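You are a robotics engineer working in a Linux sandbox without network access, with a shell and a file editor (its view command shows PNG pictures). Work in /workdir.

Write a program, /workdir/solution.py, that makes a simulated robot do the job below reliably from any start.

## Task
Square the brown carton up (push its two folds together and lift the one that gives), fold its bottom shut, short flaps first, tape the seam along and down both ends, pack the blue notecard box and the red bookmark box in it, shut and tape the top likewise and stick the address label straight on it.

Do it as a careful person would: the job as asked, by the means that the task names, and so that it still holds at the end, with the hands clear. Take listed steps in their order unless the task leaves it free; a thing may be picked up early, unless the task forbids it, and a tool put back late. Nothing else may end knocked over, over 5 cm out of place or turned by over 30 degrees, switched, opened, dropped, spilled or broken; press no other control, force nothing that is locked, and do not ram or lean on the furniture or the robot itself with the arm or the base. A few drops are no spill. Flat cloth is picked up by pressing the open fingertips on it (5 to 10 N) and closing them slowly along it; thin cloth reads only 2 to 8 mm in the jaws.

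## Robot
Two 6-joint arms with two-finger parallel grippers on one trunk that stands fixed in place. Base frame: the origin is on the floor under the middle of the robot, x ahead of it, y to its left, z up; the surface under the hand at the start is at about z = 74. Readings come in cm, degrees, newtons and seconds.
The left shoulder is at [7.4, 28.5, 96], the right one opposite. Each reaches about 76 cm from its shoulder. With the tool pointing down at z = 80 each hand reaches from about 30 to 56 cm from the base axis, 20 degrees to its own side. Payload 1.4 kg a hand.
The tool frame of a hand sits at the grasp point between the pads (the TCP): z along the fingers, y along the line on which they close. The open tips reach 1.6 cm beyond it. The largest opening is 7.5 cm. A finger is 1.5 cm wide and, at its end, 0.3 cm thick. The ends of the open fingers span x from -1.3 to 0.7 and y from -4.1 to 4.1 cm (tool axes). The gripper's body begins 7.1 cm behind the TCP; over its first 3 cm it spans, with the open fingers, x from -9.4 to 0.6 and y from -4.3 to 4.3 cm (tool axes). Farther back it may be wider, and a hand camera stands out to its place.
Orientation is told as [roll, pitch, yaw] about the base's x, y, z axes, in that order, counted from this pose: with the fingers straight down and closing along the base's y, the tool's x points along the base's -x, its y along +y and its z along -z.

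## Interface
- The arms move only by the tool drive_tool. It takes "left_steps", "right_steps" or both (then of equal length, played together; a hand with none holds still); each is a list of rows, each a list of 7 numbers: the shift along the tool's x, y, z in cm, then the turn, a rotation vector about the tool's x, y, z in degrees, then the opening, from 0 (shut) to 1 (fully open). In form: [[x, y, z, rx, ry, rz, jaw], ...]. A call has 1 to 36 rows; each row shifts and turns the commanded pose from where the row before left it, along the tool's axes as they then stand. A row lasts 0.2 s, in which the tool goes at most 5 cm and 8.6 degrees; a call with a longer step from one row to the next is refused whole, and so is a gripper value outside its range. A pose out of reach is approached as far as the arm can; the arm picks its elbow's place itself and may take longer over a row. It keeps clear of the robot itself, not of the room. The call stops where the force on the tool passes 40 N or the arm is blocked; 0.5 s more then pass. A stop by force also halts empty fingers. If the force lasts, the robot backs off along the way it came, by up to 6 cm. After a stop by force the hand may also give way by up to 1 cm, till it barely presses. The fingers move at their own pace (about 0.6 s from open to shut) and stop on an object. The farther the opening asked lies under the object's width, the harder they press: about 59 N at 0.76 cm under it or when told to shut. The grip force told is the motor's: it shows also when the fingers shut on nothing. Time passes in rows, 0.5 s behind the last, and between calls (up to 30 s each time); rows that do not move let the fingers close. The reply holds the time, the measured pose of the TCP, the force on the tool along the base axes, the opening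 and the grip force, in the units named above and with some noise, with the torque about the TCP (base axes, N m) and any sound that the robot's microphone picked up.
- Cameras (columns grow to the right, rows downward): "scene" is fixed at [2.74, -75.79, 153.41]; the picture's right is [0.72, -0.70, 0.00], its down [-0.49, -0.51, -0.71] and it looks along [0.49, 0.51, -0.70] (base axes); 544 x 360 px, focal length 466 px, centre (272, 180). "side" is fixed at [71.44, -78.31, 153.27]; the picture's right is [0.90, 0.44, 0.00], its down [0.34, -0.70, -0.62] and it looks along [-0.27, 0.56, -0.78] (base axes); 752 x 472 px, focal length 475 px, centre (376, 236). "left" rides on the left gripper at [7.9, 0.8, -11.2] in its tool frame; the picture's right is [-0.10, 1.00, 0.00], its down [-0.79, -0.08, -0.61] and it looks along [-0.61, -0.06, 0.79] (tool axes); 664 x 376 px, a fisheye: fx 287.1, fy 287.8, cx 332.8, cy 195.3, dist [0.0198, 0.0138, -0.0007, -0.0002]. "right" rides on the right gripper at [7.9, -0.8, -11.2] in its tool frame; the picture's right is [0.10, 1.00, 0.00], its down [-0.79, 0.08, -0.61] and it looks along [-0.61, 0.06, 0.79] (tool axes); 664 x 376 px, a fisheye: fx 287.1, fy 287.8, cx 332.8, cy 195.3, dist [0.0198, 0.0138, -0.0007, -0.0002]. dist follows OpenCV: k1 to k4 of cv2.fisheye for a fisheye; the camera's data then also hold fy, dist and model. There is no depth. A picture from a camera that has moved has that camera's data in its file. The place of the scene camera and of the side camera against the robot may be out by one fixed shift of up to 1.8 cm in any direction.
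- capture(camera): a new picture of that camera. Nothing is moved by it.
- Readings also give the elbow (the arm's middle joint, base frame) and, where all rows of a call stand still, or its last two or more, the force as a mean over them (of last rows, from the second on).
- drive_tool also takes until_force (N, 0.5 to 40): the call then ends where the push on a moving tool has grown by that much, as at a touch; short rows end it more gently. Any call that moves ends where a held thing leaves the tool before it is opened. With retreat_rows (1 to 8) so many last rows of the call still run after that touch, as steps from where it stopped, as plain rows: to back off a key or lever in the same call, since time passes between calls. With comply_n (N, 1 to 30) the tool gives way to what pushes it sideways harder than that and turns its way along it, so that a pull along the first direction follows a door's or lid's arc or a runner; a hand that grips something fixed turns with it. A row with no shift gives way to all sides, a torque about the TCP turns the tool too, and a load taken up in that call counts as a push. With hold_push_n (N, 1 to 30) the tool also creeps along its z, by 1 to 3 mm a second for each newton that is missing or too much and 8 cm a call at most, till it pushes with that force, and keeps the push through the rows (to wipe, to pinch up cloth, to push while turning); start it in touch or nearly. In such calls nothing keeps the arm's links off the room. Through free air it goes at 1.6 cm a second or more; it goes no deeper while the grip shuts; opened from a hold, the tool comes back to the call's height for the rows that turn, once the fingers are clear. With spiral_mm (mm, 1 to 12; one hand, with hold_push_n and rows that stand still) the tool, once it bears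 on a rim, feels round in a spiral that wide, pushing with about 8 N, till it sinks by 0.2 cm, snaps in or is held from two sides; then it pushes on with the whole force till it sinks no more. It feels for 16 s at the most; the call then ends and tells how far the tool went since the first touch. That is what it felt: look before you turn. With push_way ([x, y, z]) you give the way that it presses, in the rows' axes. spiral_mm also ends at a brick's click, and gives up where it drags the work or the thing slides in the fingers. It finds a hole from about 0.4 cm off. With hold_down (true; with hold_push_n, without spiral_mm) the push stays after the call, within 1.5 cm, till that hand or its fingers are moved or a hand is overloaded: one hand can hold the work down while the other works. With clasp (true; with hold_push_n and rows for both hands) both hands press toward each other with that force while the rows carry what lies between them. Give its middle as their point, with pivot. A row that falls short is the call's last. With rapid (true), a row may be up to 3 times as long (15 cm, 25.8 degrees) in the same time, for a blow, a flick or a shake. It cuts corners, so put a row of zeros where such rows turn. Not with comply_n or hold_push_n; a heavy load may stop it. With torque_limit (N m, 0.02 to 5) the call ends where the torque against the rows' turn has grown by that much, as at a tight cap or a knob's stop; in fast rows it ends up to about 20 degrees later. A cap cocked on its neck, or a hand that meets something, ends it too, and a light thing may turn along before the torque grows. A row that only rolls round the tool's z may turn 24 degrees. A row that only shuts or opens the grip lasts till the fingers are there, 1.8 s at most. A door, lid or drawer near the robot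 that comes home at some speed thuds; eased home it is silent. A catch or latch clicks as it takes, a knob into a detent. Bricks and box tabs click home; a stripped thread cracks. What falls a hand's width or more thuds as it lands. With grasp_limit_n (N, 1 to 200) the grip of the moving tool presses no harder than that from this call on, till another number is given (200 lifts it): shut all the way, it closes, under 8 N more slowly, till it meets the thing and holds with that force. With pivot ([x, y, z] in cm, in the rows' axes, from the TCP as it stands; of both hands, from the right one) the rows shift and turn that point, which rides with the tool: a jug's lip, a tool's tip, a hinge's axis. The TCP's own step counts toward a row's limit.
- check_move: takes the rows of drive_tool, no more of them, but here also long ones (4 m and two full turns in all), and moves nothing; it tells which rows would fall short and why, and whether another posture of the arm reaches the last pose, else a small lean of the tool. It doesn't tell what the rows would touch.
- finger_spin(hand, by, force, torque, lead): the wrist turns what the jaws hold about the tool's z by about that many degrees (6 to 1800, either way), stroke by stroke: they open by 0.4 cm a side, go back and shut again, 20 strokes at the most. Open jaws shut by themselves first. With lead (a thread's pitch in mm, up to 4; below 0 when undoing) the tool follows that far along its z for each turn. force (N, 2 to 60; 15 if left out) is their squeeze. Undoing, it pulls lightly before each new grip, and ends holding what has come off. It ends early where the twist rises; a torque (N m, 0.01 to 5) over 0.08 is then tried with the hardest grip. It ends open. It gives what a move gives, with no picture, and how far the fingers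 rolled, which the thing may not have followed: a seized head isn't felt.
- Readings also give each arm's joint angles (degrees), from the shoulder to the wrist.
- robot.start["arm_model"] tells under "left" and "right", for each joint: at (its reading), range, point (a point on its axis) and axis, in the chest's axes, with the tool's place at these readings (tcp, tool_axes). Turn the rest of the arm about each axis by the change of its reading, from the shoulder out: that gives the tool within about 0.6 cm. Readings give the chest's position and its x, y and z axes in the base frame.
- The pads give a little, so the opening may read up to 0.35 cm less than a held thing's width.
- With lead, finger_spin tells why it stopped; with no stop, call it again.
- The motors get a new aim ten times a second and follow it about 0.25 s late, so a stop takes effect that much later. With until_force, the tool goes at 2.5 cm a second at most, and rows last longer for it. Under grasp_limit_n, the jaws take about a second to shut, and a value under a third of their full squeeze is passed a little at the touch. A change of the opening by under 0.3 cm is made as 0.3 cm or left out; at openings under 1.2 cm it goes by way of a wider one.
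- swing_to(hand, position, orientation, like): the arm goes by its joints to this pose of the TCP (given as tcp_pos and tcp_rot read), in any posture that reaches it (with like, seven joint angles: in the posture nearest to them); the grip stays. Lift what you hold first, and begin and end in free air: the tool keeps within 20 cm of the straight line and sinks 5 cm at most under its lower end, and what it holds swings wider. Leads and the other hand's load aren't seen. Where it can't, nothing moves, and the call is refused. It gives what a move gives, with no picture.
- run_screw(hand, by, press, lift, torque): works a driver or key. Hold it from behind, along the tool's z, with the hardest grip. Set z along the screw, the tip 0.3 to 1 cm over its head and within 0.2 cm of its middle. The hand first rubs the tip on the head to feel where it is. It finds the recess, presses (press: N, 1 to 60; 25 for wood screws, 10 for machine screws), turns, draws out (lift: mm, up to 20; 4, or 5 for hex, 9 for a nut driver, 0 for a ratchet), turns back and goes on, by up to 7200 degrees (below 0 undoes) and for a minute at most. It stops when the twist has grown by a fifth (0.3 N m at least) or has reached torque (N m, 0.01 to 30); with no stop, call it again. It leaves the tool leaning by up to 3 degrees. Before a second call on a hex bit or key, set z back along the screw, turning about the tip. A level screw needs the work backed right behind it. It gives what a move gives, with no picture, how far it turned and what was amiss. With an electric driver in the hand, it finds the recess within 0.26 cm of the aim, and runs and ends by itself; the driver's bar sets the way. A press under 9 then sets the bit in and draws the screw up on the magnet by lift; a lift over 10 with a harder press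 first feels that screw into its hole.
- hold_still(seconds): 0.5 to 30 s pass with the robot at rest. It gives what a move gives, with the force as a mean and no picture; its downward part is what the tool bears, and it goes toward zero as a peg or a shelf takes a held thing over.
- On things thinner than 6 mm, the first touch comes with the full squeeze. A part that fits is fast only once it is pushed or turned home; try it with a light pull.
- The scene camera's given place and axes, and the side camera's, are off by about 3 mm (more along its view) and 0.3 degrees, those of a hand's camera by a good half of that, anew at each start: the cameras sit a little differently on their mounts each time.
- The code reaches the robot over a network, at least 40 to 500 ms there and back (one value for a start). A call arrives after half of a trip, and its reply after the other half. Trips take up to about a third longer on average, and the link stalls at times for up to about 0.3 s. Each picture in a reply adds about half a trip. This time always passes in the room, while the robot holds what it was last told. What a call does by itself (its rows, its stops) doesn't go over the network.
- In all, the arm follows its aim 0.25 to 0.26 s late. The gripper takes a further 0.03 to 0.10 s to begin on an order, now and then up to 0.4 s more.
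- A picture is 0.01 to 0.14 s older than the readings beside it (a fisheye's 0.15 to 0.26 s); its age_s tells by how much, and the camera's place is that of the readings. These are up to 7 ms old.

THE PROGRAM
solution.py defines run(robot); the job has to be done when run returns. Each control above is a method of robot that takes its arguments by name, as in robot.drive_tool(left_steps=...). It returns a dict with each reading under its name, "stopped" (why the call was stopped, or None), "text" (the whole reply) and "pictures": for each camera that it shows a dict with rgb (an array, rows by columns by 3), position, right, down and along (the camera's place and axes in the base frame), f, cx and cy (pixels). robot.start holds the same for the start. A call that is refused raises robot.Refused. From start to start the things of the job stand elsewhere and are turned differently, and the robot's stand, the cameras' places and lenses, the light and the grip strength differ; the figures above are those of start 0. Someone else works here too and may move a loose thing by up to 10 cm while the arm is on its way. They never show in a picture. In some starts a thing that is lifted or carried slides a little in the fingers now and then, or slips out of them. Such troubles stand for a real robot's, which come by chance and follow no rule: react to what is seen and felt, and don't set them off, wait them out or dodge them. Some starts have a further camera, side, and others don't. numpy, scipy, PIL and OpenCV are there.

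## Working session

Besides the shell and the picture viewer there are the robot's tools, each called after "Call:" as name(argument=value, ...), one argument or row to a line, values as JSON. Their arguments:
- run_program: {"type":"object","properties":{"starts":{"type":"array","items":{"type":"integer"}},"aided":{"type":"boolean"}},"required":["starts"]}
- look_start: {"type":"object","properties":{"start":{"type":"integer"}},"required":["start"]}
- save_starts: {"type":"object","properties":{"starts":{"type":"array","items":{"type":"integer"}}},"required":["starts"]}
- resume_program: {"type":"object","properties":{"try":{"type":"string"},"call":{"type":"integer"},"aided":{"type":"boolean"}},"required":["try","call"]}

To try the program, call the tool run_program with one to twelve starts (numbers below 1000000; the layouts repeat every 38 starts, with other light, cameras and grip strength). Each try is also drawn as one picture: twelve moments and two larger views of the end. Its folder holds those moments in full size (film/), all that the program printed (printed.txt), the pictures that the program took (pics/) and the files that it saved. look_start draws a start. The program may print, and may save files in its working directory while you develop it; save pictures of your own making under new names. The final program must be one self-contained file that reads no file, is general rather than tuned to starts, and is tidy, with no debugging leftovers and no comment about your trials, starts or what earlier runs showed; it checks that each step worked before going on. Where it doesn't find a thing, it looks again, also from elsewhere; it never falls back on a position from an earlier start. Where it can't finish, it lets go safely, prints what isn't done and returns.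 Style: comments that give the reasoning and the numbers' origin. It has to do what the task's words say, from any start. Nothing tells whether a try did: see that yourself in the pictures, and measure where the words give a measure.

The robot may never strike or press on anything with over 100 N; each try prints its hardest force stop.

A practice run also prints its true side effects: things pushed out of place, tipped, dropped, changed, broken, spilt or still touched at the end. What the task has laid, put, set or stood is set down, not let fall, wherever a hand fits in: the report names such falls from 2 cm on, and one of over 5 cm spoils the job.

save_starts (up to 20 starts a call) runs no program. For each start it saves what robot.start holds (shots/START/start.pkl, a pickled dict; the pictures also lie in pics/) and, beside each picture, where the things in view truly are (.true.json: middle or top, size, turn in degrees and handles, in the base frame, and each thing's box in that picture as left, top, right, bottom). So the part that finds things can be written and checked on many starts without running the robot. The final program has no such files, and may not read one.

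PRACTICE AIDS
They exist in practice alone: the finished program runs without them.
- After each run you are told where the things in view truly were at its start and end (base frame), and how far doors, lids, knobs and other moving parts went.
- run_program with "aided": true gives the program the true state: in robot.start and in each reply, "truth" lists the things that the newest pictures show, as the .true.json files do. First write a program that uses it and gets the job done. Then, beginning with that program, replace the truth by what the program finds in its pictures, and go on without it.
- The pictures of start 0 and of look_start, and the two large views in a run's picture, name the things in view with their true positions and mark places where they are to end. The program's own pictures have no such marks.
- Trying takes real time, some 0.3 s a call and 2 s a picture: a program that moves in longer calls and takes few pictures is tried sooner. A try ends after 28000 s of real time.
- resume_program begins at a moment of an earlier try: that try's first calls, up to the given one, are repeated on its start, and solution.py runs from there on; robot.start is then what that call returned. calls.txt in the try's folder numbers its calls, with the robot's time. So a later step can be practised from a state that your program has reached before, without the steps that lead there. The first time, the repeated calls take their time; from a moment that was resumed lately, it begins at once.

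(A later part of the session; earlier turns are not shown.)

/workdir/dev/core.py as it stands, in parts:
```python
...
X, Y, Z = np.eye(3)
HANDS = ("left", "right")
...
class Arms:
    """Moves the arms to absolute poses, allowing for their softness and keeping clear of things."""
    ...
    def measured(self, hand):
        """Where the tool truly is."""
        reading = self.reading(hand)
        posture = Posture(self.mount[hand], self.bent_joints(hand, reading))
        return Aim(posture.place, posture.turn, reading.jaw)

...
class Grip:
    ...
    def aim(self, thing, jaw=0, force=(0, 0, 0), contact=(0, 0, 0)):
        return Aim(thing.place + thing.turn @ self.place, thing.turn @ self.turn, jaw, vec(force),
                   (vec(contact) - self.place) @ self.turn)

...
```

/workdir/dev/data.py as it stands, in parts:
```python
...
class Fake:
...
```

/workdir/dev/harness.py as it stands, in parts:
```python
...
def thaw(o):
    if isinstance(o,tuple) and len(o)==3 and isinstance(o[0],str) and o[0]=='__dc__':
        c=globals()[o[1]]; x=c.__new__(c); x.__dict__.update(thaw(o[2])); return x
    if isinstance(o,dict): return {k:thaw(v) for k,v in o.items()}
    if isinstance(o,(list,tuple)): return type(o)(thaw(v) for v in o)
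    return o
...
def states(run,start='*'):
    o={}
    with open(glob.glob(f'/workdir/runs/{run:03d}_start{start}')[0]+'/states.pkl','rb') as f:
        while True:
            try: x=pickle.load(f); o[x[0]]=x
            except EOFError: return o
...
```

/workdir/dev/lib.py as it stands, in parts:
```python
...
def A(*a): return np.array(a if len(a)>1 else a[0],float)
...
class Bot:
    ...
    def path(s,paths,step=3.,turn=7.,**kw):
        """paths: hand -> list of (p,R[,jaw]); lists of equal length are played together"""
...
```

```bash
cd /workdir && ./lg 87 | grep "SHORT\|---" | cut -c1-170 | awk '{k=$1; if(/---/){n=0;print} else if(n++<7) print}'; cat > dev/drift.py <<'E'
"""drift.py RUN START from to: tool error against the aim per call"""
import sys; sys.path.insert(0,'/workdir/dev')
import core; G=dict(vars(core)); exec(open('/workdir/dev/harness.py').read(),G); globals().update({k:v for k,v in G.items() if k[:2]!='__'})
from data import Fake
a=sys.argv[1:]; X=states(int(a[0]),a[1]); A=Arms(Fake(0)); o=[]
for n in range(int(a[2]),int(a[3])+1):
    if n in X:
        A.__dict__.update(thaw(X[n][4])[1]); A.reply=X[n][1]
        s=' '.join(f"{np.linalg.norm(A.measured(h).place-A.aim[h].place):.1f}" for h in HANDS)
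        if not o or o[-1][1]!=s: o.append((n,s))
print(' | '.join(f'{n}: {s}' for n,s in o))
E
python3 dev/drift.py 87 2 250 364; python3 dev/drift.py 87 17 370 400
```

```text
--- 087_start17
 #248 SHORT right hand out of reach, approached as far as the arm can row 2 (row 2: the arm would meet the other arm; short by 0.5 cm and 0 degrees)
 #292 SHORT left hand out of reach, approached as far as the arm can row 21 (row 21: joint 4 at its end (1 is at the shoulder); short by 0.4 cm and 0 degrees)
--- 087_start2
 #218 SHORT right hand out of reach, approached as far as the arm can row 2 (row 2: the arm would meet the other arm; short by 0.7 cm and 0 degrees)
 #263 SHORT left hand out of reach, approached as far as the arm can row 1 (row 1: joint 4 at its end (1 is at the shoulder); short by 0.6 cm and 1.0 degrees)
--- 087_start33
--- 087_start5
--- 087_start6
 #235 SHORT right hand out of reach, approached as far as the arm can row 2 (row 2: the arm would meet the other arm; short by 0.5 cm and 1.0 degrees)
 #236 SHORT right hand out of reach, approached as far as the arm can row 1 (row 1: the arm would meet the other arm; short by 0.4 cm and 0 degrees)
 #244 SHORT right hand out of reach, approached as far as the arm can row 6 (row 6: the arm would meet the other arm; short by 0.5 cm and 1.0 degrees)
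--- 087_start8
250: 6.7 1.5 | 251: 6.7 1.9 | 257: 6.7 2.3 | 258: 3.8 2.4 | 259: 3.8 4.1 | 260: 3.4 3.9 | 261: 2.4 1.5 | 262: 5.6 1.5 | 263: 1.0 1.6 | 264: 0.2 1.6 | 265: 0.2 1.5 | 266: 0.2 1.1 | 267: 0.1 1.1 | 268: 0.1 0.7 | 269: 0.1 1.6 | 270: 0.2 1.5 | 271: 0.1 1.5 | 272: 3.6 3.8 | 273: 4.8 4.7 | 274: 4.1 2.1 | 275: 0.2 2.1 | 278: 0.2 1.4 | 285: 0.3 1.4 | 286: 2.4 1.4 | 287: 0.2 1.4 | 288: 1.1 1.4 | 289: 0.2 1.4 | 291: 0.1 1.4 | 305: 0.3 1.4 | 306: 0.2 1.5 | 311: 0.1 1.5 | 312: 0.4 1.5 | 313: 0.4 0.6 | 314: 0.3 0.6 | 315: 0.2 0.6 | 317: 0.4 0.6 | 318: 0.1 0.6 | 321: 0.2 0.6 | 326: 0.3 0.6 | 332: 0.2 0.6 | 333: 0.4 0.6 | 334: 0.2 0.6 | 335: 0.9 0.6 | 336: 0.6 0.6 | 337: 0.4 0.6 | 338: 0.2 0.6 | 341: 0.3 0.6 | 342: 0.2 0.6 | 343: 0.2 2.1 | 344: 0.3 2.2 | 345: 0.3 2.0 | 347: 1.0 2.1 | 348: 0.9 2.0 | 349: 0.2 1.6 | 350: 0.3 1.7 | 351: 0.8 1.8 | 352: 0.7 1.6 | 353: 0.3 2.0 | 354: 0.2 1.9 | 355: 0.3 1.9 | 357: 0.3 1.4 | 363: 0.4 1.4 | 364: 0.4 2.1
370: 0.4 0.7 | 371: 0.2 0.7 | 372: 0.3 0.7 | 374: 0.1 0.7 | 376: 0.1 1.9 | 377: 0.3 2.2 | 378: 0.7 2.1 | 380: 1.3 2.1 | 381: 1.0 2.1 | 382: 0.6 1.7 | 383: 0.3 1.8 | 384: 0.4 1.8 | 385: 0.5 1.8 | 386: 0.3 2.0 | 387: 0.3 2.1 | 390: 0.3 1.6 | 393: 0.3 1.5 | 396: 0.2 1.5 | 397: 0.2 2.2 | 398: 0.4 2.1 | 399: 0.3 2.1 | 400: 0.3 1.7
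```

```bash
cd /workdir && wc -l src/*.py && cat src/00_head.py src/10_arm.py
```

```text
   107 src/00_head.py
   368 src/10_arm.py
   200 src/20_eyes.py
   255 src/30_shapes.py
   294 src/40_room.py
   210 src/50_carry.py
   209 src/60_square.py
   220 src/65_flaps.py
   140 src/70_tape.py
    96 src/75_turn.py
    67 src/77_pack.py
   125 src/80_label.py
   138 src/90_job.py
  2429 total
"""Square a flat carton up, close and tape its bottom, pack it, close and tape its top, label it.

Lengths are in cm, angles in degrees, forces in N, all in the robot's base frame.
"""
import re
from copy import copy
from dataclasses import dataclass, field, replace
from functools import lru_cache, partial
from itertools import combinations, islice, product

import cv2
import numpy as np
from scipy.optimize import least_squares
from scipy.spatial.transform import Rotation

X, Y, Z = np.eye(3)
HANDS = ("left", "right")
TABLE = 74.0


class Failed(Exception):
    """A step did not work; the message says what was missing."""


class Slipped(Failed):
    """What a hand carried has left its fingers."""


# ---------------------------------------------------------------- geometry

def vec(*values):
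    return np.array(values if len(values) > 1 else values[0], float)


def unit(v):
    return vec(v) / np.linalg.norm(v)


def cross(a, b):
    """As numpy's, which is slow for the many small arrays that the planning goes through."""
    return a[..., (1, 2, 0)] * b[..., (2, 0, 1)] - a[..., (2, 0, 1)] * b[..., (1, 2, 0)]


def sin(degrees):
    return np.sin(np.radians(degrees))


def cos(degrees):
    return np.cos(np.radians(degrees))


def wrap(degrees, period=360):
    return (degrees + period / 2) % period - period / 2


def heading(v):
    return np.degrees(np.arctan2(v[1], v[0]))


def level(degrees):
    """The level direction with that heading."""
    return vec(cos(degrees), sin(degrees), 0)


def turned(turn):
    """The matrix of a rotation vector given in degrees."""
    return Rotation.from_rotvec(vec(turn), degrees=True).as_matrix()


def turn_of(matrix):
    return Rotation.from_matrix(matrix).as_rotvec(degrees=True)


def axes(z, x):
    """Tool axes with z along the fingers and x as near to the given x as can be."""
    z = unit(z)
    x = unit(x - z * (z @ x))
    return np.c_[x, cross(z, x), z]


DOWN = np.diag([-1.0, 1.0, -1.0])


def pointing(towards, tilt, roll=0):
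    """Fingers tilted from straight down towards a heading; at roll 0 the camera is behind them."""
    return turned(Z * towards) @ turned(-Y * tilt) @ DOWN @ turned(Z * roll)


@dataclass
class Box:
    centre: np.ndarray
    axes: np.ndarray
    half: np.ndarray

    def distance(self, points):
        out = np.abs((points - self.centre) @ self.axes) - self.half
        return np.linalg.norm(np.maximum(out, 0), axis=-1) + np.minimum(out.max(axis=-1), 0)

    def corners(self):
        signs = vec([(x, y, z) for x in (-1, 1) for y in (-1, 1) for z in (-1, 1)])
        return self.centre + (signs * self.half) @ self.axes.T


def on_table(place, yaw, size):
    return Box(vec(place[0], place[1], TABLE + size[2] / 2), turned(Z * yaw), vec(size) / 2)


# ---------------------------------------------------------------- the arms

# Lengths and limits as robot.start["arm_model"] gives them. The joints are counted alike for
# both arms: heading, shoulder, elbow, wrist pitch, wrist yaw (0 = straight), roll.
UPPER_ARM, FOREARM, ELBOW_SET, WRIST_LINK = 26.4, 25.23, 13.76, 7.42
TCP_FROM_WRIST = vec(4.46, 0, 16.6)
LOWEST = vec(-140, -88, 15, -88, -88, -118)
HIGHEST = vec(140, 118, 175, 88, 88, 118)
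# N cm per degree: how far the joints trail their command under a load.
STIFFNESS = vec(140, 140, 140, 18, 18, 18)
# Beyond that, gears and links give by this share more, which the readings do not show.
UNREAD_GIVE = 0.046
TIP = vec(0, 0, 1.6)
OPENING = 7.5
# The beam that carries the arms, and the mast on it.
TRUNK = (Box(vec(0, 0, 84), np.eye(3), vec(15, 45, 5)), Box(vec(-6, 0, 130), np.eye(3), vec(4, 4, 45)))


@dataclass
class Mount:
    """Where an arm's shoulder stands, how it leans, and by how much each joint's reading is off."""
    place: np.ndarray
    turn: np.ndarray = field(default_factory=lambda: np.eye(3))
    offsets: np.ndarray = field(default_factory=lambda: np.zeros(6))


# What the robot believes of itself; its readings and commands are in these terms.
BELIEVED = {"left": Mount(vec(6, 30, 96)), "right": Mount(vec(6, -30, 96))}


def joints_for(mount, place, turn):
    """The joint angles for one pose of the TCP or a whole array of them."""
    x, y, height = ((place - turn @ TCP_FROM_WRIST - mount.place) @ mount.turn).T
    swing, turn = np.arctan2(y, x), mount.turn.T @ turn
    # The tool's axes by their parts outwards from the shoulder, sideways and up.
    out = turn[..., 0, :].T * np.cos(swing) + turn[..., 1, :].T * np.sin(swing)
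    side = turn[..., 1, :].T * np.cos(swing) - turn[..., 0, :].T * np.sin(swing)
    up = turn[..., 2, :].T
    pitch, yaw = np.arctan2(out[2], -up[2]), np.arcsin(np.clip(side[2], -1, 1))
    back = -out * np.cos(pitch) - up * np.sin(pitch)
    reach, height = np.hypot(x, y) - 2 - WRIST_LINK * np.sin(pitch), height + WRIST_LINK * np.cos(pitch)
    span = (reach ** 2 + height ** 2 - UPPER_ARM ** 2 - FOREARM ** 2) / (2 * UPPER_ARM * FOREARM)
    bend = np.arccos(np.clip(span, -1, 1))
    lean = np.arctan2(reach, height) - np.arctan2(FOREARM * np.sin(bend), UPPER_ARM + FOREARM * np.cos(bend))
    q = np.degrees([swing, lean, bend, np.pi - pitch - lean - bend, yaw, np.arctan2(-back[1], back[0])])
    return q.T + vec(0, 0, ELBOW_SET, -ELBOW_SET, 0, 0) - mount.offsets


def slack(q):
    """Degrees left to the nearest joint limit; below 0 the pose is out of reach."""
    return np.minimum(q - LOWEST, HIGHEST - q).min(axis=-1)


class Posture:
    """Where the links are, for one set of joint angles or a whole array of them."""

    def __init__(self, mount, q):
        a = np.moveaxis(q + mount.offsets, -1, 0)[..., None]
        ahead, left, up = mount.turn.T
        out = ahead * cos(a[0]) + left * sin(a[0])
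        side = cross(up, out)

        def in_plane(from_up):
            return out * sin(from_up) + up * cos(from_up)

        self.root = mount.place
        self.shoulder = mount.place + 2 * out
        self.elbow = self.shoulder + UPPER_ARM * in_plane(a[1])
        self.forearm_root = self.elbow + 6 * in_plane(a[1] + a[2] - 90)
        self.knuckle = self.elbow + FOREARM * in_plane(a[1] + a[2] - ELBOW_SET)
        link = in_plane(a[1] + a[2] + a[3])
        self.front = in_plane(a[1] + a[2] + a[3] - 90)
        self.wrist = self.knuckle + WRIST_LINK * link
        z = link * cos(a[4]) + side * sin(a[4])
        x = -self.front * cos(a[5]) - cross(z, self.front) * sin(a[5])
        self.turn = np.stack([x, cross(z, x), z], axis=-1)
        self.place = self.wrist + self.turn @ TCP_FROM_WRIST
        self.joint_axes = (up, side, side, side, self.front, z)

    def torques(self, force, point):
        pivots = (self.root, self.shoulder, self.elbow, self.knuckle, self.wrist, self.wrist)
        return vec([axis @ cross(point - pivot, force) for axis, pivot in zip(self.joint_axes, pivots)])

    def sag(self):
        """How far the arm's own weight turns each joint without its reading showing it."""
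        weights = ((13, (self.shoulder + self.elbow) / 2, 2), (12, (self.elbow + self.knuckle) / 2, 3),
                   (4, self.wrist, 4), (10, self.wrist + self.turn @ vec(1, 0, 5), 6))
        torque = sum(self.torques(-weight * Z, point) * (np.arange(6) < joints)
                     for weight, point, joints in weights)
        return UNREAD_GIVE * torque / STIFFNESS

    def balls(self, in_hand):
        """Centres and radii of balls that fill the arm; in_hand lists those of the tool."""
        links = [(self.shoulder + (self.elbow - self.shoulder) * k, 4.5) for k in (0.3, 0.55, 0.8, 1)]
        links += [(self.forearm_root + (self.knuckle - self.forearm_root) * k, 3.8)
                  for k in np.linspace(0, 1, 6)]
        links += [(self.wrist + 6 * self.front, 4.3), (self.knuckle + 4 * self.front, 3)]
        held = self.place[..., None, :] + in_hand[:, :3] @ np.swapaxes(self.turn, -1, -2)
        centres = np.concatenate([np.stack([c for c, _ in links], axis=-2), held], axis=-2)
        return centres, np.r_[[r for _, r in links], in_hand[:, 3]]


@lru_cache
def hand_balls(jaw):
    """The gripper as balls (x, y, z, radius in the tool frame): wedge fingers, body, camera."""
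    gap = jaw * OPENING / 2
    balls = [(-4.46, 0, z, 3.2) for z in (-11, -14, -17)]
    balls += [(2, 0, -12.5, 1), (4.5, 0, -12.5, 1), (8.3, 0, -12.6, 2.1)]
    balls += [(x, y, -8.6, 1.9) for x in (-7.9, -4.4, -0.9) for y in (-2.8, 2.8)]
    for s in (-1, 1):
        balls += [(-0.2, s * (gap + 0.15), 0.9, 0.7), (-0.6, s * (gap + 0.3), -0.8, 1.1)]
        balls += [(x, s * (0.8 * gap + 0.5), -3, 1.3) for x in (-0.6, -2.6)]
        balls += [(x, s * (0.6 * gap + 0.9), -5.6, 1.5) for x in (-0.8, -4.4)]
    return vec(balls)


# So many of an arm's balls come before those of the fingers.
ABOVE_FINGERS = 24


def gap_to(balls, boxes):
    centres, radii = balls
    # The first two balls, next to the shoulder, always lie close to the trunk.
    gaps = [(box.distance(centres[..., 2:, :]) - radii[2:]).min(axis=-1) for box in TRUNK]
    return np.min(gaps + [(box.distance(centres) - radii).min(axis=-1) for box in boxes], axis=0)


def gap_between(first, second):
    apart = np.linalg.norm(first[0][..., None, :] - second[0][..., None, :, :], axis=-1)
    return (apart - first[1][:, None] - second[1]).min(axis=(-1, -2))


def other_than(hand):
    return HANDS[hand == "left"]


@dataclass
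class Aim:
    """A pose for the TCP, the jaws' opening, and a force to exert through a point in the tool's frame."""
    place: np.ndarray
    turn: np.ndarray
    jaw: float = None
    force: np.ndarray = field(default_factory=lambda: np.zeros(3))
    contact: np.ndarray = field(default_factory=TIP.copy)

    def shifted(self, by):
        return replace(self, place=self.place + by)

    def backed(self, by):
        return Aim(self.place - by * self.turn[:, 2], self.turn, self.jaw)

    def towards(self, other, k):
        return Aim(self.place + k * (other.place - self.place),
                   self.turn @ turned(k * turn_of(self.turn.T @ other.turn)),
                   other.jaw, self.force + k * (other.force - self.force), other.contact)

    @property
    def tip(self):
        return self.place + self.turn @ TIP


def tips_at(point, turn, jaw=None, force=(0, 0, 0)):
    return Aim(point - turn @ TIP, turn, jaw, vec(force))


@dataclass
class Load:
    """What a hand carries, in its tool frame."""
    weight: float = 0.0
    centre: np.ndarray = field(default_factory=lambda: np.zeros(3))
    balls: np.ndarray = field(default_factory=lambda: np.zeros((0, 4)))


class Arms:
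    """Moves the arms to absolute poses, allowing for their softness and keeping clear of things."""

    def __init__(self, robot):
        self.robot = robot
        self.reply = robot.start
        self.mount = dict(BELIEVED)
        self.load = {hand: Load() for hand in HANDS}
        self.command = {hand: self.reading(hand) for hand in HANDS}
        self.aim = {hand: self.measured(hand) for hand in HANDS}
        self.random = np.random.default_rng(0)
        self.heard = ""

    def reading(self, hand):
        turn = Rotation.from_euler("xyz", self.reply[hand + "_tcp_rot"], degrees=True).as_matrix()
        return Aim(vec(self.reply[hand + "_tcp_pos"]), turn @ DOWN, min(1.0, self.width(hand) / OPENING))

    def bent_joints(self, hand, reading):
        """The joint angles behind a reading, with what they give unseen under weight and load."""
        q, commanded = (joints_for(BELIEVED[hand], a.place, a.turn) for a in (reading, self.command[hand]))
        return q + Posture(BELIEVED[hand], q).sag() + UNREAD_GIVE * (q - commanded)

    def measured(self, hand):
        """Where the tool truly is."""
        reading = self.reading(hand)
        posture = Posture(self.mount[hand], self.bent_joints(hand, reading))
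        return Aim(posture.place, posture.turn, reading.jaw)

    def width(self, hand):
        return max(0.0, self.reply[hand + "_grip_width"])

    def joints(self, hand, aim=None):
        """The joint angles for an aim, the present one if none is given, or for a list of them."""
        aim = aim or self.aim[hand]
        if isinstance(aim, list):
            aim = Aim(vec([one.place for one in aim]), vec([one.turn for one in aim]))
        return joints_for(self.mount[hand], aim.place, aim.turn)

    def command_for(self, hand, aim):
        """The joints are springs: to exert a force, command them that far beyond the pose."""
        q = self.joints(hand, aim)
        if slack(q) < -1:
            raise Failed(f"the {hand} hand cannot reach {aim.place.round()}")
        posture, load = Posture(self.mount[hand], q), self.load[hand]
        torque = posture.torques(aim.force, aim.place + aim.turn @ aim.contact)
        torque += posture.torques(load.weight * Z, aim.place + aim.turn @ load.centre)
        q = q - posture.sag() + (1 + UNREAD_GIVE) * torque / STIFFNESS
        posture = Posture(BELIEVED[hand], np.clip(q, LOWEST + 1.5, HIGHEST - 1.5))
        return Aim(posture.place, posture.turn, aim.jaw)

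    def move(self, step=2.0, turn=6.0, options=None, **ways):
        """Run through lists of aims, one list a hand, together; False if the robot stopped early."""
        ways = {hand: way if isinstance(way, list) else [way] for hand, way in ways.items()}
        rows = {hand: [] for hand in ways}
        last = {hand: (self.aim[hand], self.command[hand]) for hand in ways}
        for aims in zip(*ways.values()):
            new, count = {}, 1
            for hand, aim in zip(ways, aims):
                aim = replace(aim, jaw=last[hand][0].jaw) if aim.jaw is None else aim
                new[hand] = (aim, self.command_for(hand, aim))
                before, after = last[hand][1], new[hand][1]
                count = max(count, np.linalg.norm(after.place - before.place) / step,
                            np.linalg.norm(turn_of(before.turn.T @ after.turn)) / turn)
            count = int(np.ceil(count - 1e-6))
            for hand in ways:
                rows[hand] += [tuple(a.towards(b, k / count) for a, b in zip(last[hand], new[hand]))
                               for k in range(1, count + 1)]
            last = new
        for first in range(0, len(rows[hand]), 36):
            pressing = {other: aim for other, aim in self.aim.items() if other not in ways and aim.force.any()}
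            if self.send({hand: r[first:first + 36] for hand, r in rows.items()}, options or {}):
                continue
            stop = self.reply["stopped"] or ""
            if "left the tool" not in stop:
                return False
            if any(self.load[hand].weight for hand in ways if hand in stop or len(ways) == 1):
                raise Slipped(stop)
            # The robot also says so when card that lay between open fingers moves away.
            row = re.search(r"row (\d+)", stop)
            done = min(first + (int(row[1]) if row else 36), len(rows[hand]) - 1)
            ways = {hand: [aim for aim, _ in r[done:]] for hand, r in rows.items()}
            return self.move(step, turn, options, **ways, **{h: [aim] * len(ways[hand]) for h, aim in pressing.items()})
        return True

    def send(self, rows, options):
        steps = {}
        for hand, pairs in rows.items():
            steps[hand + "_steps"] = []
            for aim, command in pairs:
                before = self.command[hand]
                row = [*((command.place - before.place) @ before.turn),
                       *turn_of(before.turn.T @ command.turn), command.jaw]
                steps[hand + "_steps"].append([float(v) for v in row])
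                self.aim[hand], self.command[hand] = aim, command
        self.reply = self.robot.drive_tool(**steps, **options)
        self.heard += str(self.reply.get("heard") or "")
        stopped = self.reply["stopped"] or any("out of reach" in key for key in self.reply)
        if stopped:
            # After a stop the robot counts its rows from where the tools stand.
            for hand in HANDS if self.reply["stopped"] else rows:
                self.command[hand] = replace(self.reading(hand), jaw=self.aim[hand].jaw)
                self.aim[hand] = replace(self.measured(hand), jaw=self.aim[hand].jaw)
        return not stopped

    def grip(self, hand, jaw, **options):
        """Open or shut the jaws and return what they then hold."""
        self.move(options=options, **{hand: replace(self.aim[hand], jaw=jaw)})
        return self.width(hand)

    def balls(self, hand, q, jaw=None, load=None):
        in_hand = hand_balls(self.aim[hand].jaw if jaw is None else jaw)
        return Posture(self.mount[hand], q).balls(np.r_[in_hand, (load or self.load[hand]).balls])

    def clearance(self, hand, q, boxes, jaw=None):
        """The least gap between that arm, at joint angles q, and the boxes, the trunk and its twin."""
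        balls, other = self.balls(hand, q, jaw), other_than(hand)
        return np.minimum(gap_to(balls, boxes), gap_between(balls, self.balls(other, self.joints(other))))

    def ease(self, boxes, touched=(), loads=None, **ways):
        """The room in cm that the ways would leave; 4 degrees of a joint or 0.5 cm of reach count as 1.

        The fingers and their load may meet the touched boxes, and the hand come 2 cm closer to them.
        """
        room, balls = np.inf, []
        for hand, way in ways.items():
            way = way if isinstance(way, list) else [way]
            q = self.joints(hand, way)
            unreached = (UPPER_ARM + FOREARM) * (1 - cos((q[:, 2].min() - ELBOW_SET) / 2))
            room = min(room, slack(q).min() / 4, 2 * unreached)
            if room < 0:
                return room - 5
            centres, radii = self.balls(hand, q, max(aim.jaw or 0 for aim in way), (loads or {}).get(hand))
            balls.append((centres, radii))
            room = min(room, gap_to(balls[-1], boxes).min(),
                       gap_to((centres[:, :ABOVE_FINGERS], radii[:ABOVE_FINGERS] - 2), touched).min())
        return min(room, gap_between(*balls).min()) if len(balls) == 2 else room

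    def route(self, hand, goal, boxes, jaw, margin):
        """Joint-space corners of a short way to the goal that keeps the margin, or None."""
        start = self.joints(hand)
        lever = vec(1, 1, 0.8, 0.5, 0.45, 0.3)
        ends = [(q, self.clearance(hand, q, boxes, jaw) - 0.3) for q in (start, goal)]

        def length(a, b):
            return np.linalg.norm((a - b) * lever, axis=-1)

        def free(a, b):
            q = np.linspace(a, b, int(length(a, b) / 2.5) + 2)
            # Close to its ends the way may be as tight as they are.
            need = np.min([gap + 0.12 * length(q, end) for end, gap in ends], axis=0)
            return (self.clearance(hand, q, boxes, jaw) >= np.minimum(need, margin)).all()

        if free(start, goal):
            return [start, goal]
        for spread in (15, 30, 45):
            mix = self.random.uniform(-0.1, 1.1, (400, 1))
            via = start + mix * (goal - start) + self.random.normal(0, spread, (400, 6))
            via = via[slack(via) > 6]
            via = via[self.clearance(hand, via, boxes, jaw) > margin]
            via = via[np.argsort(length(via, start) + length(via, goal))][:70]
            near, far = [], []
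            for q in via:
                from_start, to_goal = free(start, q), free(q, goal)
                if from_start and to_goal:
                    return [start, q, goal]
                near += [q] * bool(from_start)
                far += [q] * bool(to_goal)
            pairs = sorted(((a, b) for a in near for b in far),
                           key=lambda p: length(start, p[0]) + length(*p) + length(p[1], goal))
            for a, b in pairs[:80]:
                if free(a, b):
                    return [start, a, b, goal]
        return None

    def travel(self, hand, aim, boxes):
        """Go through free air to the aim."""
        goal = self.joints(hand, aim)
        if slack(goal) < 0:
            raise Failed(f"the {hand} hand cannot reach {aim.place.round()}")
        jaw = self.aim[hand].jaw if aim.jaw is None else aim.jaw
        widest = max(jaw, self.aim[hand].jaw)
        for _ in range(3):
            # The tool cuts corners and trails its command by up to 2 cm in a quick move.
            corners = self.route(hand, goal, boxes, widest, 3) or self.route(hand, goal, boxes, widest, 1)
            if corners is None:
                break
            way = []
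            for a, b in zip(corners, corners[1:]):
                posture = Posture(self.mount[hand], np.linspace(a, b, int(np.abs(a - b).max() / 4) + 2)[1:])
                way += [Aim(p, t, jaw) for p, t in zip(posture.place, posture.turn)]
            if self.move(step=4.5, turn=8.4, **{hand: way}):
                return
        raise Failed(f"the {hand} hand finds no free way to {aim.place.round()}")
```

```bash
cd /workdir; cat dev/drift.py
```

```text
"""drift.py RUN START from to: tool error against the aim per call"""
import sys; sys.path.insert(0,'/workdir/dev')
import core; G=dict(vars(core)); exec(open('/workdir/dev/harness.py').read(),G); globals().update({k:v for k,v in G.items() if k[:2]!='__'})
from data import Fake
a=sys.argv[1:]; X=states(int(a[0]),a[1]); A=Arms(Fake(0)); o=[]
for n in range(int(a[2]),int(a[3])+1):
    if n in X:
        A.__dict__.update(thaw(X[n][4])[1]); A.reply=X[n][1]
        s=' '.join(f"{np.linalg.norm(A.measured(h).place-A.aim[h].place):.1f}" for h in HANDS)
        if not o or o[-1][1]!=s: o.append((n,s))
print(' | '.join(f'{n}: {s}' for n,s in o))
```

```bash
cd /workdir && cat src/70_tape.py src/90_job.py && ls runs | tail -20
```

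```text
# ---------------------------------------------------------------- taping

# In the gun's frame: the roller that presses the tape on.
ROLLER, ROLLER_RADIUS = vec(14.25, -5.15, 0), 1.1
# From the carton's middle to the roller's, when it runs on an end wall.
ON_WALL = (LENGTH + CARD) / 2 + ROLLER_RADIUS


def gun_on(carton, along, up, lean):
    """The gun with its roller so far along and above the seam's middle, its handle leaning ahead."""
    d = level(carton.yaw)
    nose, back = -Z * cos(lean) - d * sin(lean), Z * sin(lean) - d * cos(lean)
    turn = np.c_[nose, back, cross(nose, back)]
    return replace(GUN, place=top_of(carton) + along * d + up * Z - turn @ ROLLER, turn=turn)


def rolling(carton, grip, steps):
    """Aims for steps of: along, up, lean, push along, push down."""
    return [grip.aim(gun_on(carton, along, up, lean), 0, ahead * level(carton.yaw) - down * Z, ROLLER)
            for along, up, lean, ahead, down in steps]


AT_THE_WALL = (-ON_WALL, -5, -35)
UP_THE_WALL = ((*AT_THE_WALL, 4, 0), (-ON_WALL, -2.2, -30, 4, 0))
ONTO_THE_TOP = ((-ON_WALL, -1.5, -25, 2, 0), (-ON_WALL, 1.3, -15, 0, -1), (-9.6, 1.3, -5, 0, 0), (-9.6, 1.1, 0, 0, 7),
                (-4, 1.1, 10, 1, 7))
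ALONG_THE_TOP = ((2, 1.1, 25, 1, 8), (8, 1.1, 42, 1, 8), (9.4, 1.1, 46, 0, 7))
DOWN_THE_WALL = ((9.4, 1.1, 48, 0, 1), (12.2, 1.1, 48, 0.5, 0), (12.2, -2.4, 48, 0, 1), (ON_WALL, -2.4, 48, -5, 2),
                 (ON_WALL, -4, 48, -5, 2), (ON_WALL, -5.5, 48, -5, 2))
CUTTING = ((ON_WALL, -5.5, 40, -5, 0), (ON_WALL, -5.5, 32, -5, 0), (13.5, -5.5, 25, -3, 0), (16, -4, 25, 0, 0))
BEFORE_THE_WALL = (-16, -5, -35, 0, 0)
# Back over the carton, not past it: beside it the table may end.
GOING_BACK = ((15, 4, 25, 0, 0), (8, 4, 25, 0, 0), (0, 4, 15, 0, 0), (-9, 4, -5, 0, 0), (-15, 3, -20, 0, 0),
              (-16, -1, -30, 0, 0), BEFORE_THE_WALL)
TAPE_RUN = UP_THE_WALL + ONTO_THE_TOP + ALONG_THE_TOP + DOWN_THE_WALL + CUTTING + GOING_BACK


def steadying(carton, hold, force=0.0):
    """The shut left fingers on the far flap, clear of the tape, against the gun's push on the last wall."""
    along, towards, tilt, roll = hold
    return tips_at(top_of(carton) + carton.turn @ vec(along, -5.3, 0.1), pointing(towards, tilt, roll), 0, -force * Z)


HOLDS = list(product((2, -2, 5), (-90, -105), (72, 60), (-45, 0, -80)))
ACROSS_SEAM = (180, 50)


def hold_for(work, carton):
    """The best way for the left hand to steady the carton while the gun passes, and the room left."""
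    way = rolling(carton, TAPING, ALONG_THE_TOP + DOWN_THE_WALL + CUTTING + GOING_BACK)
    return roomiest(HOLDS, lambda hold: work.ease(replace(carton, upper=SHUT), without=[GUN.name], right=way,
                                                  loads={"right": TAPING.load(GUN)}, left=steadying(carton, hold)), 3)


def roll_on(work, grip, steps, holding):
    """Take the gun through the steps while the left hand takes up its push. Returns what was heard."""
    arms, d = work.arms, level(work.carton.yaw)
    arms.heard = ""
    # One call a step: the arms then catch up with their aims, and the roller cuts no corners.
    for aim in rolling(work.carton, grip, steps):
        arms.move(step=1, turn=4, right=aim, left=replace(holding, force=holding.force - 0.5 * (aim.force @ d) * d))
    return arms.heard


def follow_wall(work, grip):
    """The push may have slid the carton along; the roller shows where its wall now is."""
    carton, gun = work.carton, grip.held(GUN, work.arms.measured("right"))
    d = level(carton.yaw)
    work.note(replace(carton, place=carton.place + ((gun.place + gun.turn @ ROLLER - carton.place) @ d + ON_WALL) * d))


def lay_tape(work, grip, pressing, hold):
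    """Lay one strip from end wall to end wall. Tape that sticks and unwinds is heard to rip."""
    arms = work.arms
    for push in (5, 7):
        heard = roll_on(work, grip, [(*AT_THE_WALL, force, 0) for force in (1, push)], pressing)
        follow_wall(work, grip)
        if "rip" in heard:
            break
    roll_on(work, grip, UP_THE_WALL, pressing)
    follow_wall(work, grip)
    roll_on(work, grip, ONTO_THE_TOP, pressing)
    # From here on the tape holds the flaps down, and the left hand makes way for the gun.
    arms.move(left=[replace(pressing, force=np.zeros(3)), pressing.backed(6)])
    beside, steady = steadying(work.carton, hold), steadying(work.carton, hold, 13)
    work.travel(GUN.name, left=beside.shifted(4 * Z))
    arms.move(step=1, left=[beside, steady])
    if "snap" not in roll_on(work, grip, ALONG_THE_TOP + DOWN_THE_WALL + CUTTING, steady):
        # A free length of 10 cm tears off at the blade.
        roll_on(work, grip, [(15, 7, 25, 0, 0)], steady)
    back = rolling(work.carton, grip, GOING_BACK)
    arms.move(right=back, left=[beside] + [beside.backed(3).shifted(2 * Z)] * (len(back) - 1))


def tape_seam(work):
    arms, hold = work.arms, hold_for(work, work.carton)[0]
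    open_on, pressing = on_both_longs(work.carton, ACROSS_SEAM, 4, 35, 0), shutting(work.carton, ACROSS_SEAM, 4)
    work.travel(left=open_on.shifted(5 * Z))
    arms.move(step=1, left=[open_on, *pressing])
    work.note(replace(work.carton, upper=SHUT))
    grip = pick(work, "right", GUN.name, lambda gun: TAPING)
    parked, (ready,) = work.things[GUN.name], rolling(work.carton, grip, [BEFORE_THE_WALL])
    arms.move(step=1, right=grip.aim(parked).shifted(LOW * Z))
    carry(work, "right", GUN.name, skimming(work, "right", GUN, grip, grip.aim(parked), ready))
    grip = seated(work, "right", GUN, grip)
    lay_tape(work, grip, pressing[-1], hold)
    carry(work, "right", GUN.name, skimming(work, "right", GUN, grip, grip.aim(parked), arms.aim["right"])[::-1])
    put(work, "right", parked, seated(work, "right", GUN, grip))


def bare_share(views, middle, way, steps):
    """The share of those steps along a face's middle line at which there is seen to be no tape.

    Against the card beside it, the tape is redder by 0.2 in log colour, and yellower by 0.6 unless it
    glares. Overexposed pixels tell nothing.
    """
    across = np.arange(-6, 6.1, 0.25)
    points = middle + steps[:, None, None] * way[0] + across[:, None] * cross(*way)
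    votes = np.zeros(len(steps))
    for view in views:
        colours, free = view.sample(points)
        hues, sides = -np.diff(tint_and_light(colours)[0], axis=-1), free & (np.abs(across) > 4)
        sharpness = (unit(view.place - middle) @ way[1] - 0.25) * view.focal[0] / np.linalg.norm(view.place - middle)
        if sharpness > 0 and sides.sum() > 10:
            taped = (hues - np.median(hues[sides], axis=0) > (0.07, 0.25)).any(axis=-1)
            vote = np.where(taped, 1, -1.0 * (colours.max(axis=-1) < 245))
            votes += sharpness * (vote * free)[:, np.abs(across) < 0.8].sum(axis=1)
    return (votes < 0).mean()


def gaps_in_tape(work):
    """The shares that lack tape: of the seam, and of the first 4 cm down each end wall."""
    carton, top, d = work.carton, top_of(work.carton), level(work.carton.yaw)
    ends = [(top + out * (LENGTH + CARD) / 2, out) for out in (d, -d)]
    views = [view for hand, (edge, out) in zip(HANDS, ends) for view in work.look_at(hand, edge, 20, (45, 60), out)]
    views += work.picture(*work.eyes.fixed)
    return [bare_share(views, top, (d, Z), np.arange(-10, 10, 0.25)),
            *(bare_share(views, edge, (-Z, out), np.arange(0.8, 4, 0.25)) for edge, out in ends)]


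# ---------------------------------------------------------------- the job

def free_hands(work):
    """After a mishap: put back what a hand still carries, let go of all else, and draw the hands back."""
    arms = work.arms
    for hand in HANDS:
        now, (thing, grip) = arms.measured(hand), work.carried.get(hand, (None, None))
        if not thing or abs(arms.width(hand) - grip.width) > 0.7:
            if thing:
                fallen = grip.held(thing, now)
                work.note(laid(thing, *fallen.place[:2], fallen.yaw))
            work.unload(hand)
            now.jaw = min(1, now.jaw + 0.2) if arms.width(hand) > 0.1 else 0
            arms.move(options={"grasp_limit_n": 200}, **{hand: now})
        ways = (now.backed(back).shifted(up * Z) for back, up in ((5, 3), (0, 7), (5, 0), (2, 1), (0, 0)))
        arms.move(step=1.5, **{hand: next((aim for aim in ways if slack(arms.joints(hand, aim)) > 1), now)})
    for hand in sorted(HANDS, key=work.carried.__contains__):
        if hand in work.carried:
            thing, grip = work.carried[hand]
            work.travel(thing.name, **{hand: grip.aim(thing).shifted(5 * Z)})
            put(work, hand, thing, seated(work, hand, thing, grip))
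        work.rest(hand)


def recover(work):
    """Free the hands, and look for what they had carried."""
    carried = [(hand, thing.name) for hand, (thing, _) in work.carried.items()]
    free_hands(work)
    for hand, name in carried:
        thing = work.things[name]
        work.find(thing, work.look_at(hand, thing.place, 40) + work.picture(*work.eyes.fixed))


def persist(work, step, *arguments, tries=5):
    """Each step goes by where things were last seen, so after a mishap it is simply taken again."""
    for done in range(tries):
        try:
            if done:
                recover(work)
            return step(work, *arguments)
        except Failed as failure:
            if done == tries - 1:
                raise
            print(f"Trying again: {failure}")


def square(work):
    for push in (17, 24):
        bring_flat(work)
        square_up(work, push)
        if work.inspect(corner=12, otherwise=[opened(work.carton, FLAT)]).corner > 65:
            return
    raise Failed("the carton does not stay open")


def closing_places(work, on_flaps):
    """Places for the standing carton at which it can be folded and taped, the best first."""
    def room(carton):
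        shut, gun = replace(carton, upper=SHUT), {"right": TAPING.load(GUN)}
        return least((lambda: 2 * work.over_table(carton.box().corners()) + 2,
                      lambda: work.gap_round(carton, GUN.name),
                      lambda: short_style(work, "left", carton, carton)[1],
                      lambda: work.ease(shut, without=[GUN.name], loads=gun, right=rolling(carton, TAPING, TAPE_RUN)),
                      lambda: long_style(work, carton, "right")[1] + 0.5,
                      lambda: long_style(work, carton, "left")[1],
                      lambda: short_style(work, "right", carton, carton)[1],
                      lambda: hold_for(work, carton)[1] - 0.7))

    spots = sorted(product(work.edge + np.arange(9, 30, 2), range(-26, -3, 2), (128, 122, 134)),
                   key=lambda s: np.linalg.norm((vec(s) - (42 if on_flaps else 45, -14, 128)) * (1, 1, 0.3)))
    return best_first((standing_carton(spot[:2], spot[2], on_flaps) for spot in spots), room)


def erect(work, places):
    lying = work.carton
    try:
        stand_up(work, places(work))
    except Failed as failure:
        print(f"Looking again: {failure}")
        free_hands(work)
    check(work.inspect(corner=12, otherwise=[lying]).turn[2, 2] > 0.9, "the carton does not stand")


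def close_shorts(work, on_flaps):
    goal = work.carton if on_flaps else next(closing_places(work, on_flaps), None)
    check(goal, "there is no room to close the carton")
    reached = fold_shorts(work, goal)
    # From above, a flap inside the carton shows its angle only to some 20 degrees.
    seen = work.inspect(corner=3, flaps=(8, 8, 3, 3)).upper[:2].min()
    check(reached > 120 and seen > 45, "the short flaps have not gone in")


def close_longs(work):
    fold_longs(work)
    check(work.inspect(flaps=(2, 2, 6, 6)).upper[2:].min() > 25, "a long flap has sprung back")


def tape(work):
    for strips in range(4):
        ready_gun(work)
        if work.carton.upper[NEAR] > 80:
            ajar = replace(work.carton, upper=AJAR)
            if work.inspect(otherwise=[ajar]).upper[NEAR] > 80 and max(gaps_in_tape(work)) < 0.2:
                return
        check(strips < 3, "the tape does not stick")
        tape_seam(work)


STEPS = (("finding the things", survey),
         ("laying the tape gun ready", ready_gun),
         ("making room", clear_goods),
         ("squaring the carton up", square),
         ("standing it bottom up", erect, partial(closing_places, on_flaps=True)),
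         ("folding the bottom's short flaps", close_shorts, True),
         ("folding the bottom's long flaps", close_longs),
         ("taping the bottom", tape),
         ("tipping the carton over", lay_down),
         ("standing it upright", erect, packing_places),
         *((f"packing the {good.name}", pack, good) for good in GOODS),
         ("folding the top's short flaps", close_shorts, False),
         ("folding the top's long flaps", close_longs),
         ("taping the top", tape),
         ("sticking the label on", stick_label),
         ("checking the label", check_label),
         ("putting the tape gun back", return_gun))


def run(robot):
    work = Work(robot)
    for done, (_, step, *arguments) in enumerate(STEPS):
        try:
            persist(work, step, *arguments)
        except (Failed, robot.Refused) as failure:
            print(f"Stopped, as {failure}. Not done: {', '.join(what for what, *_ in STEPS[done:])}.")
            break
    free_hands(work)
078_start8
079_start8
080_start8
081_start8
082_start8
083_start8
084_start8
085_start17
086_start17
086_start2
086_start33
086_start5
086_start6
086_start8
087_start17
087_start2
087_start33
087_start5
087_start6
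087_start8
```

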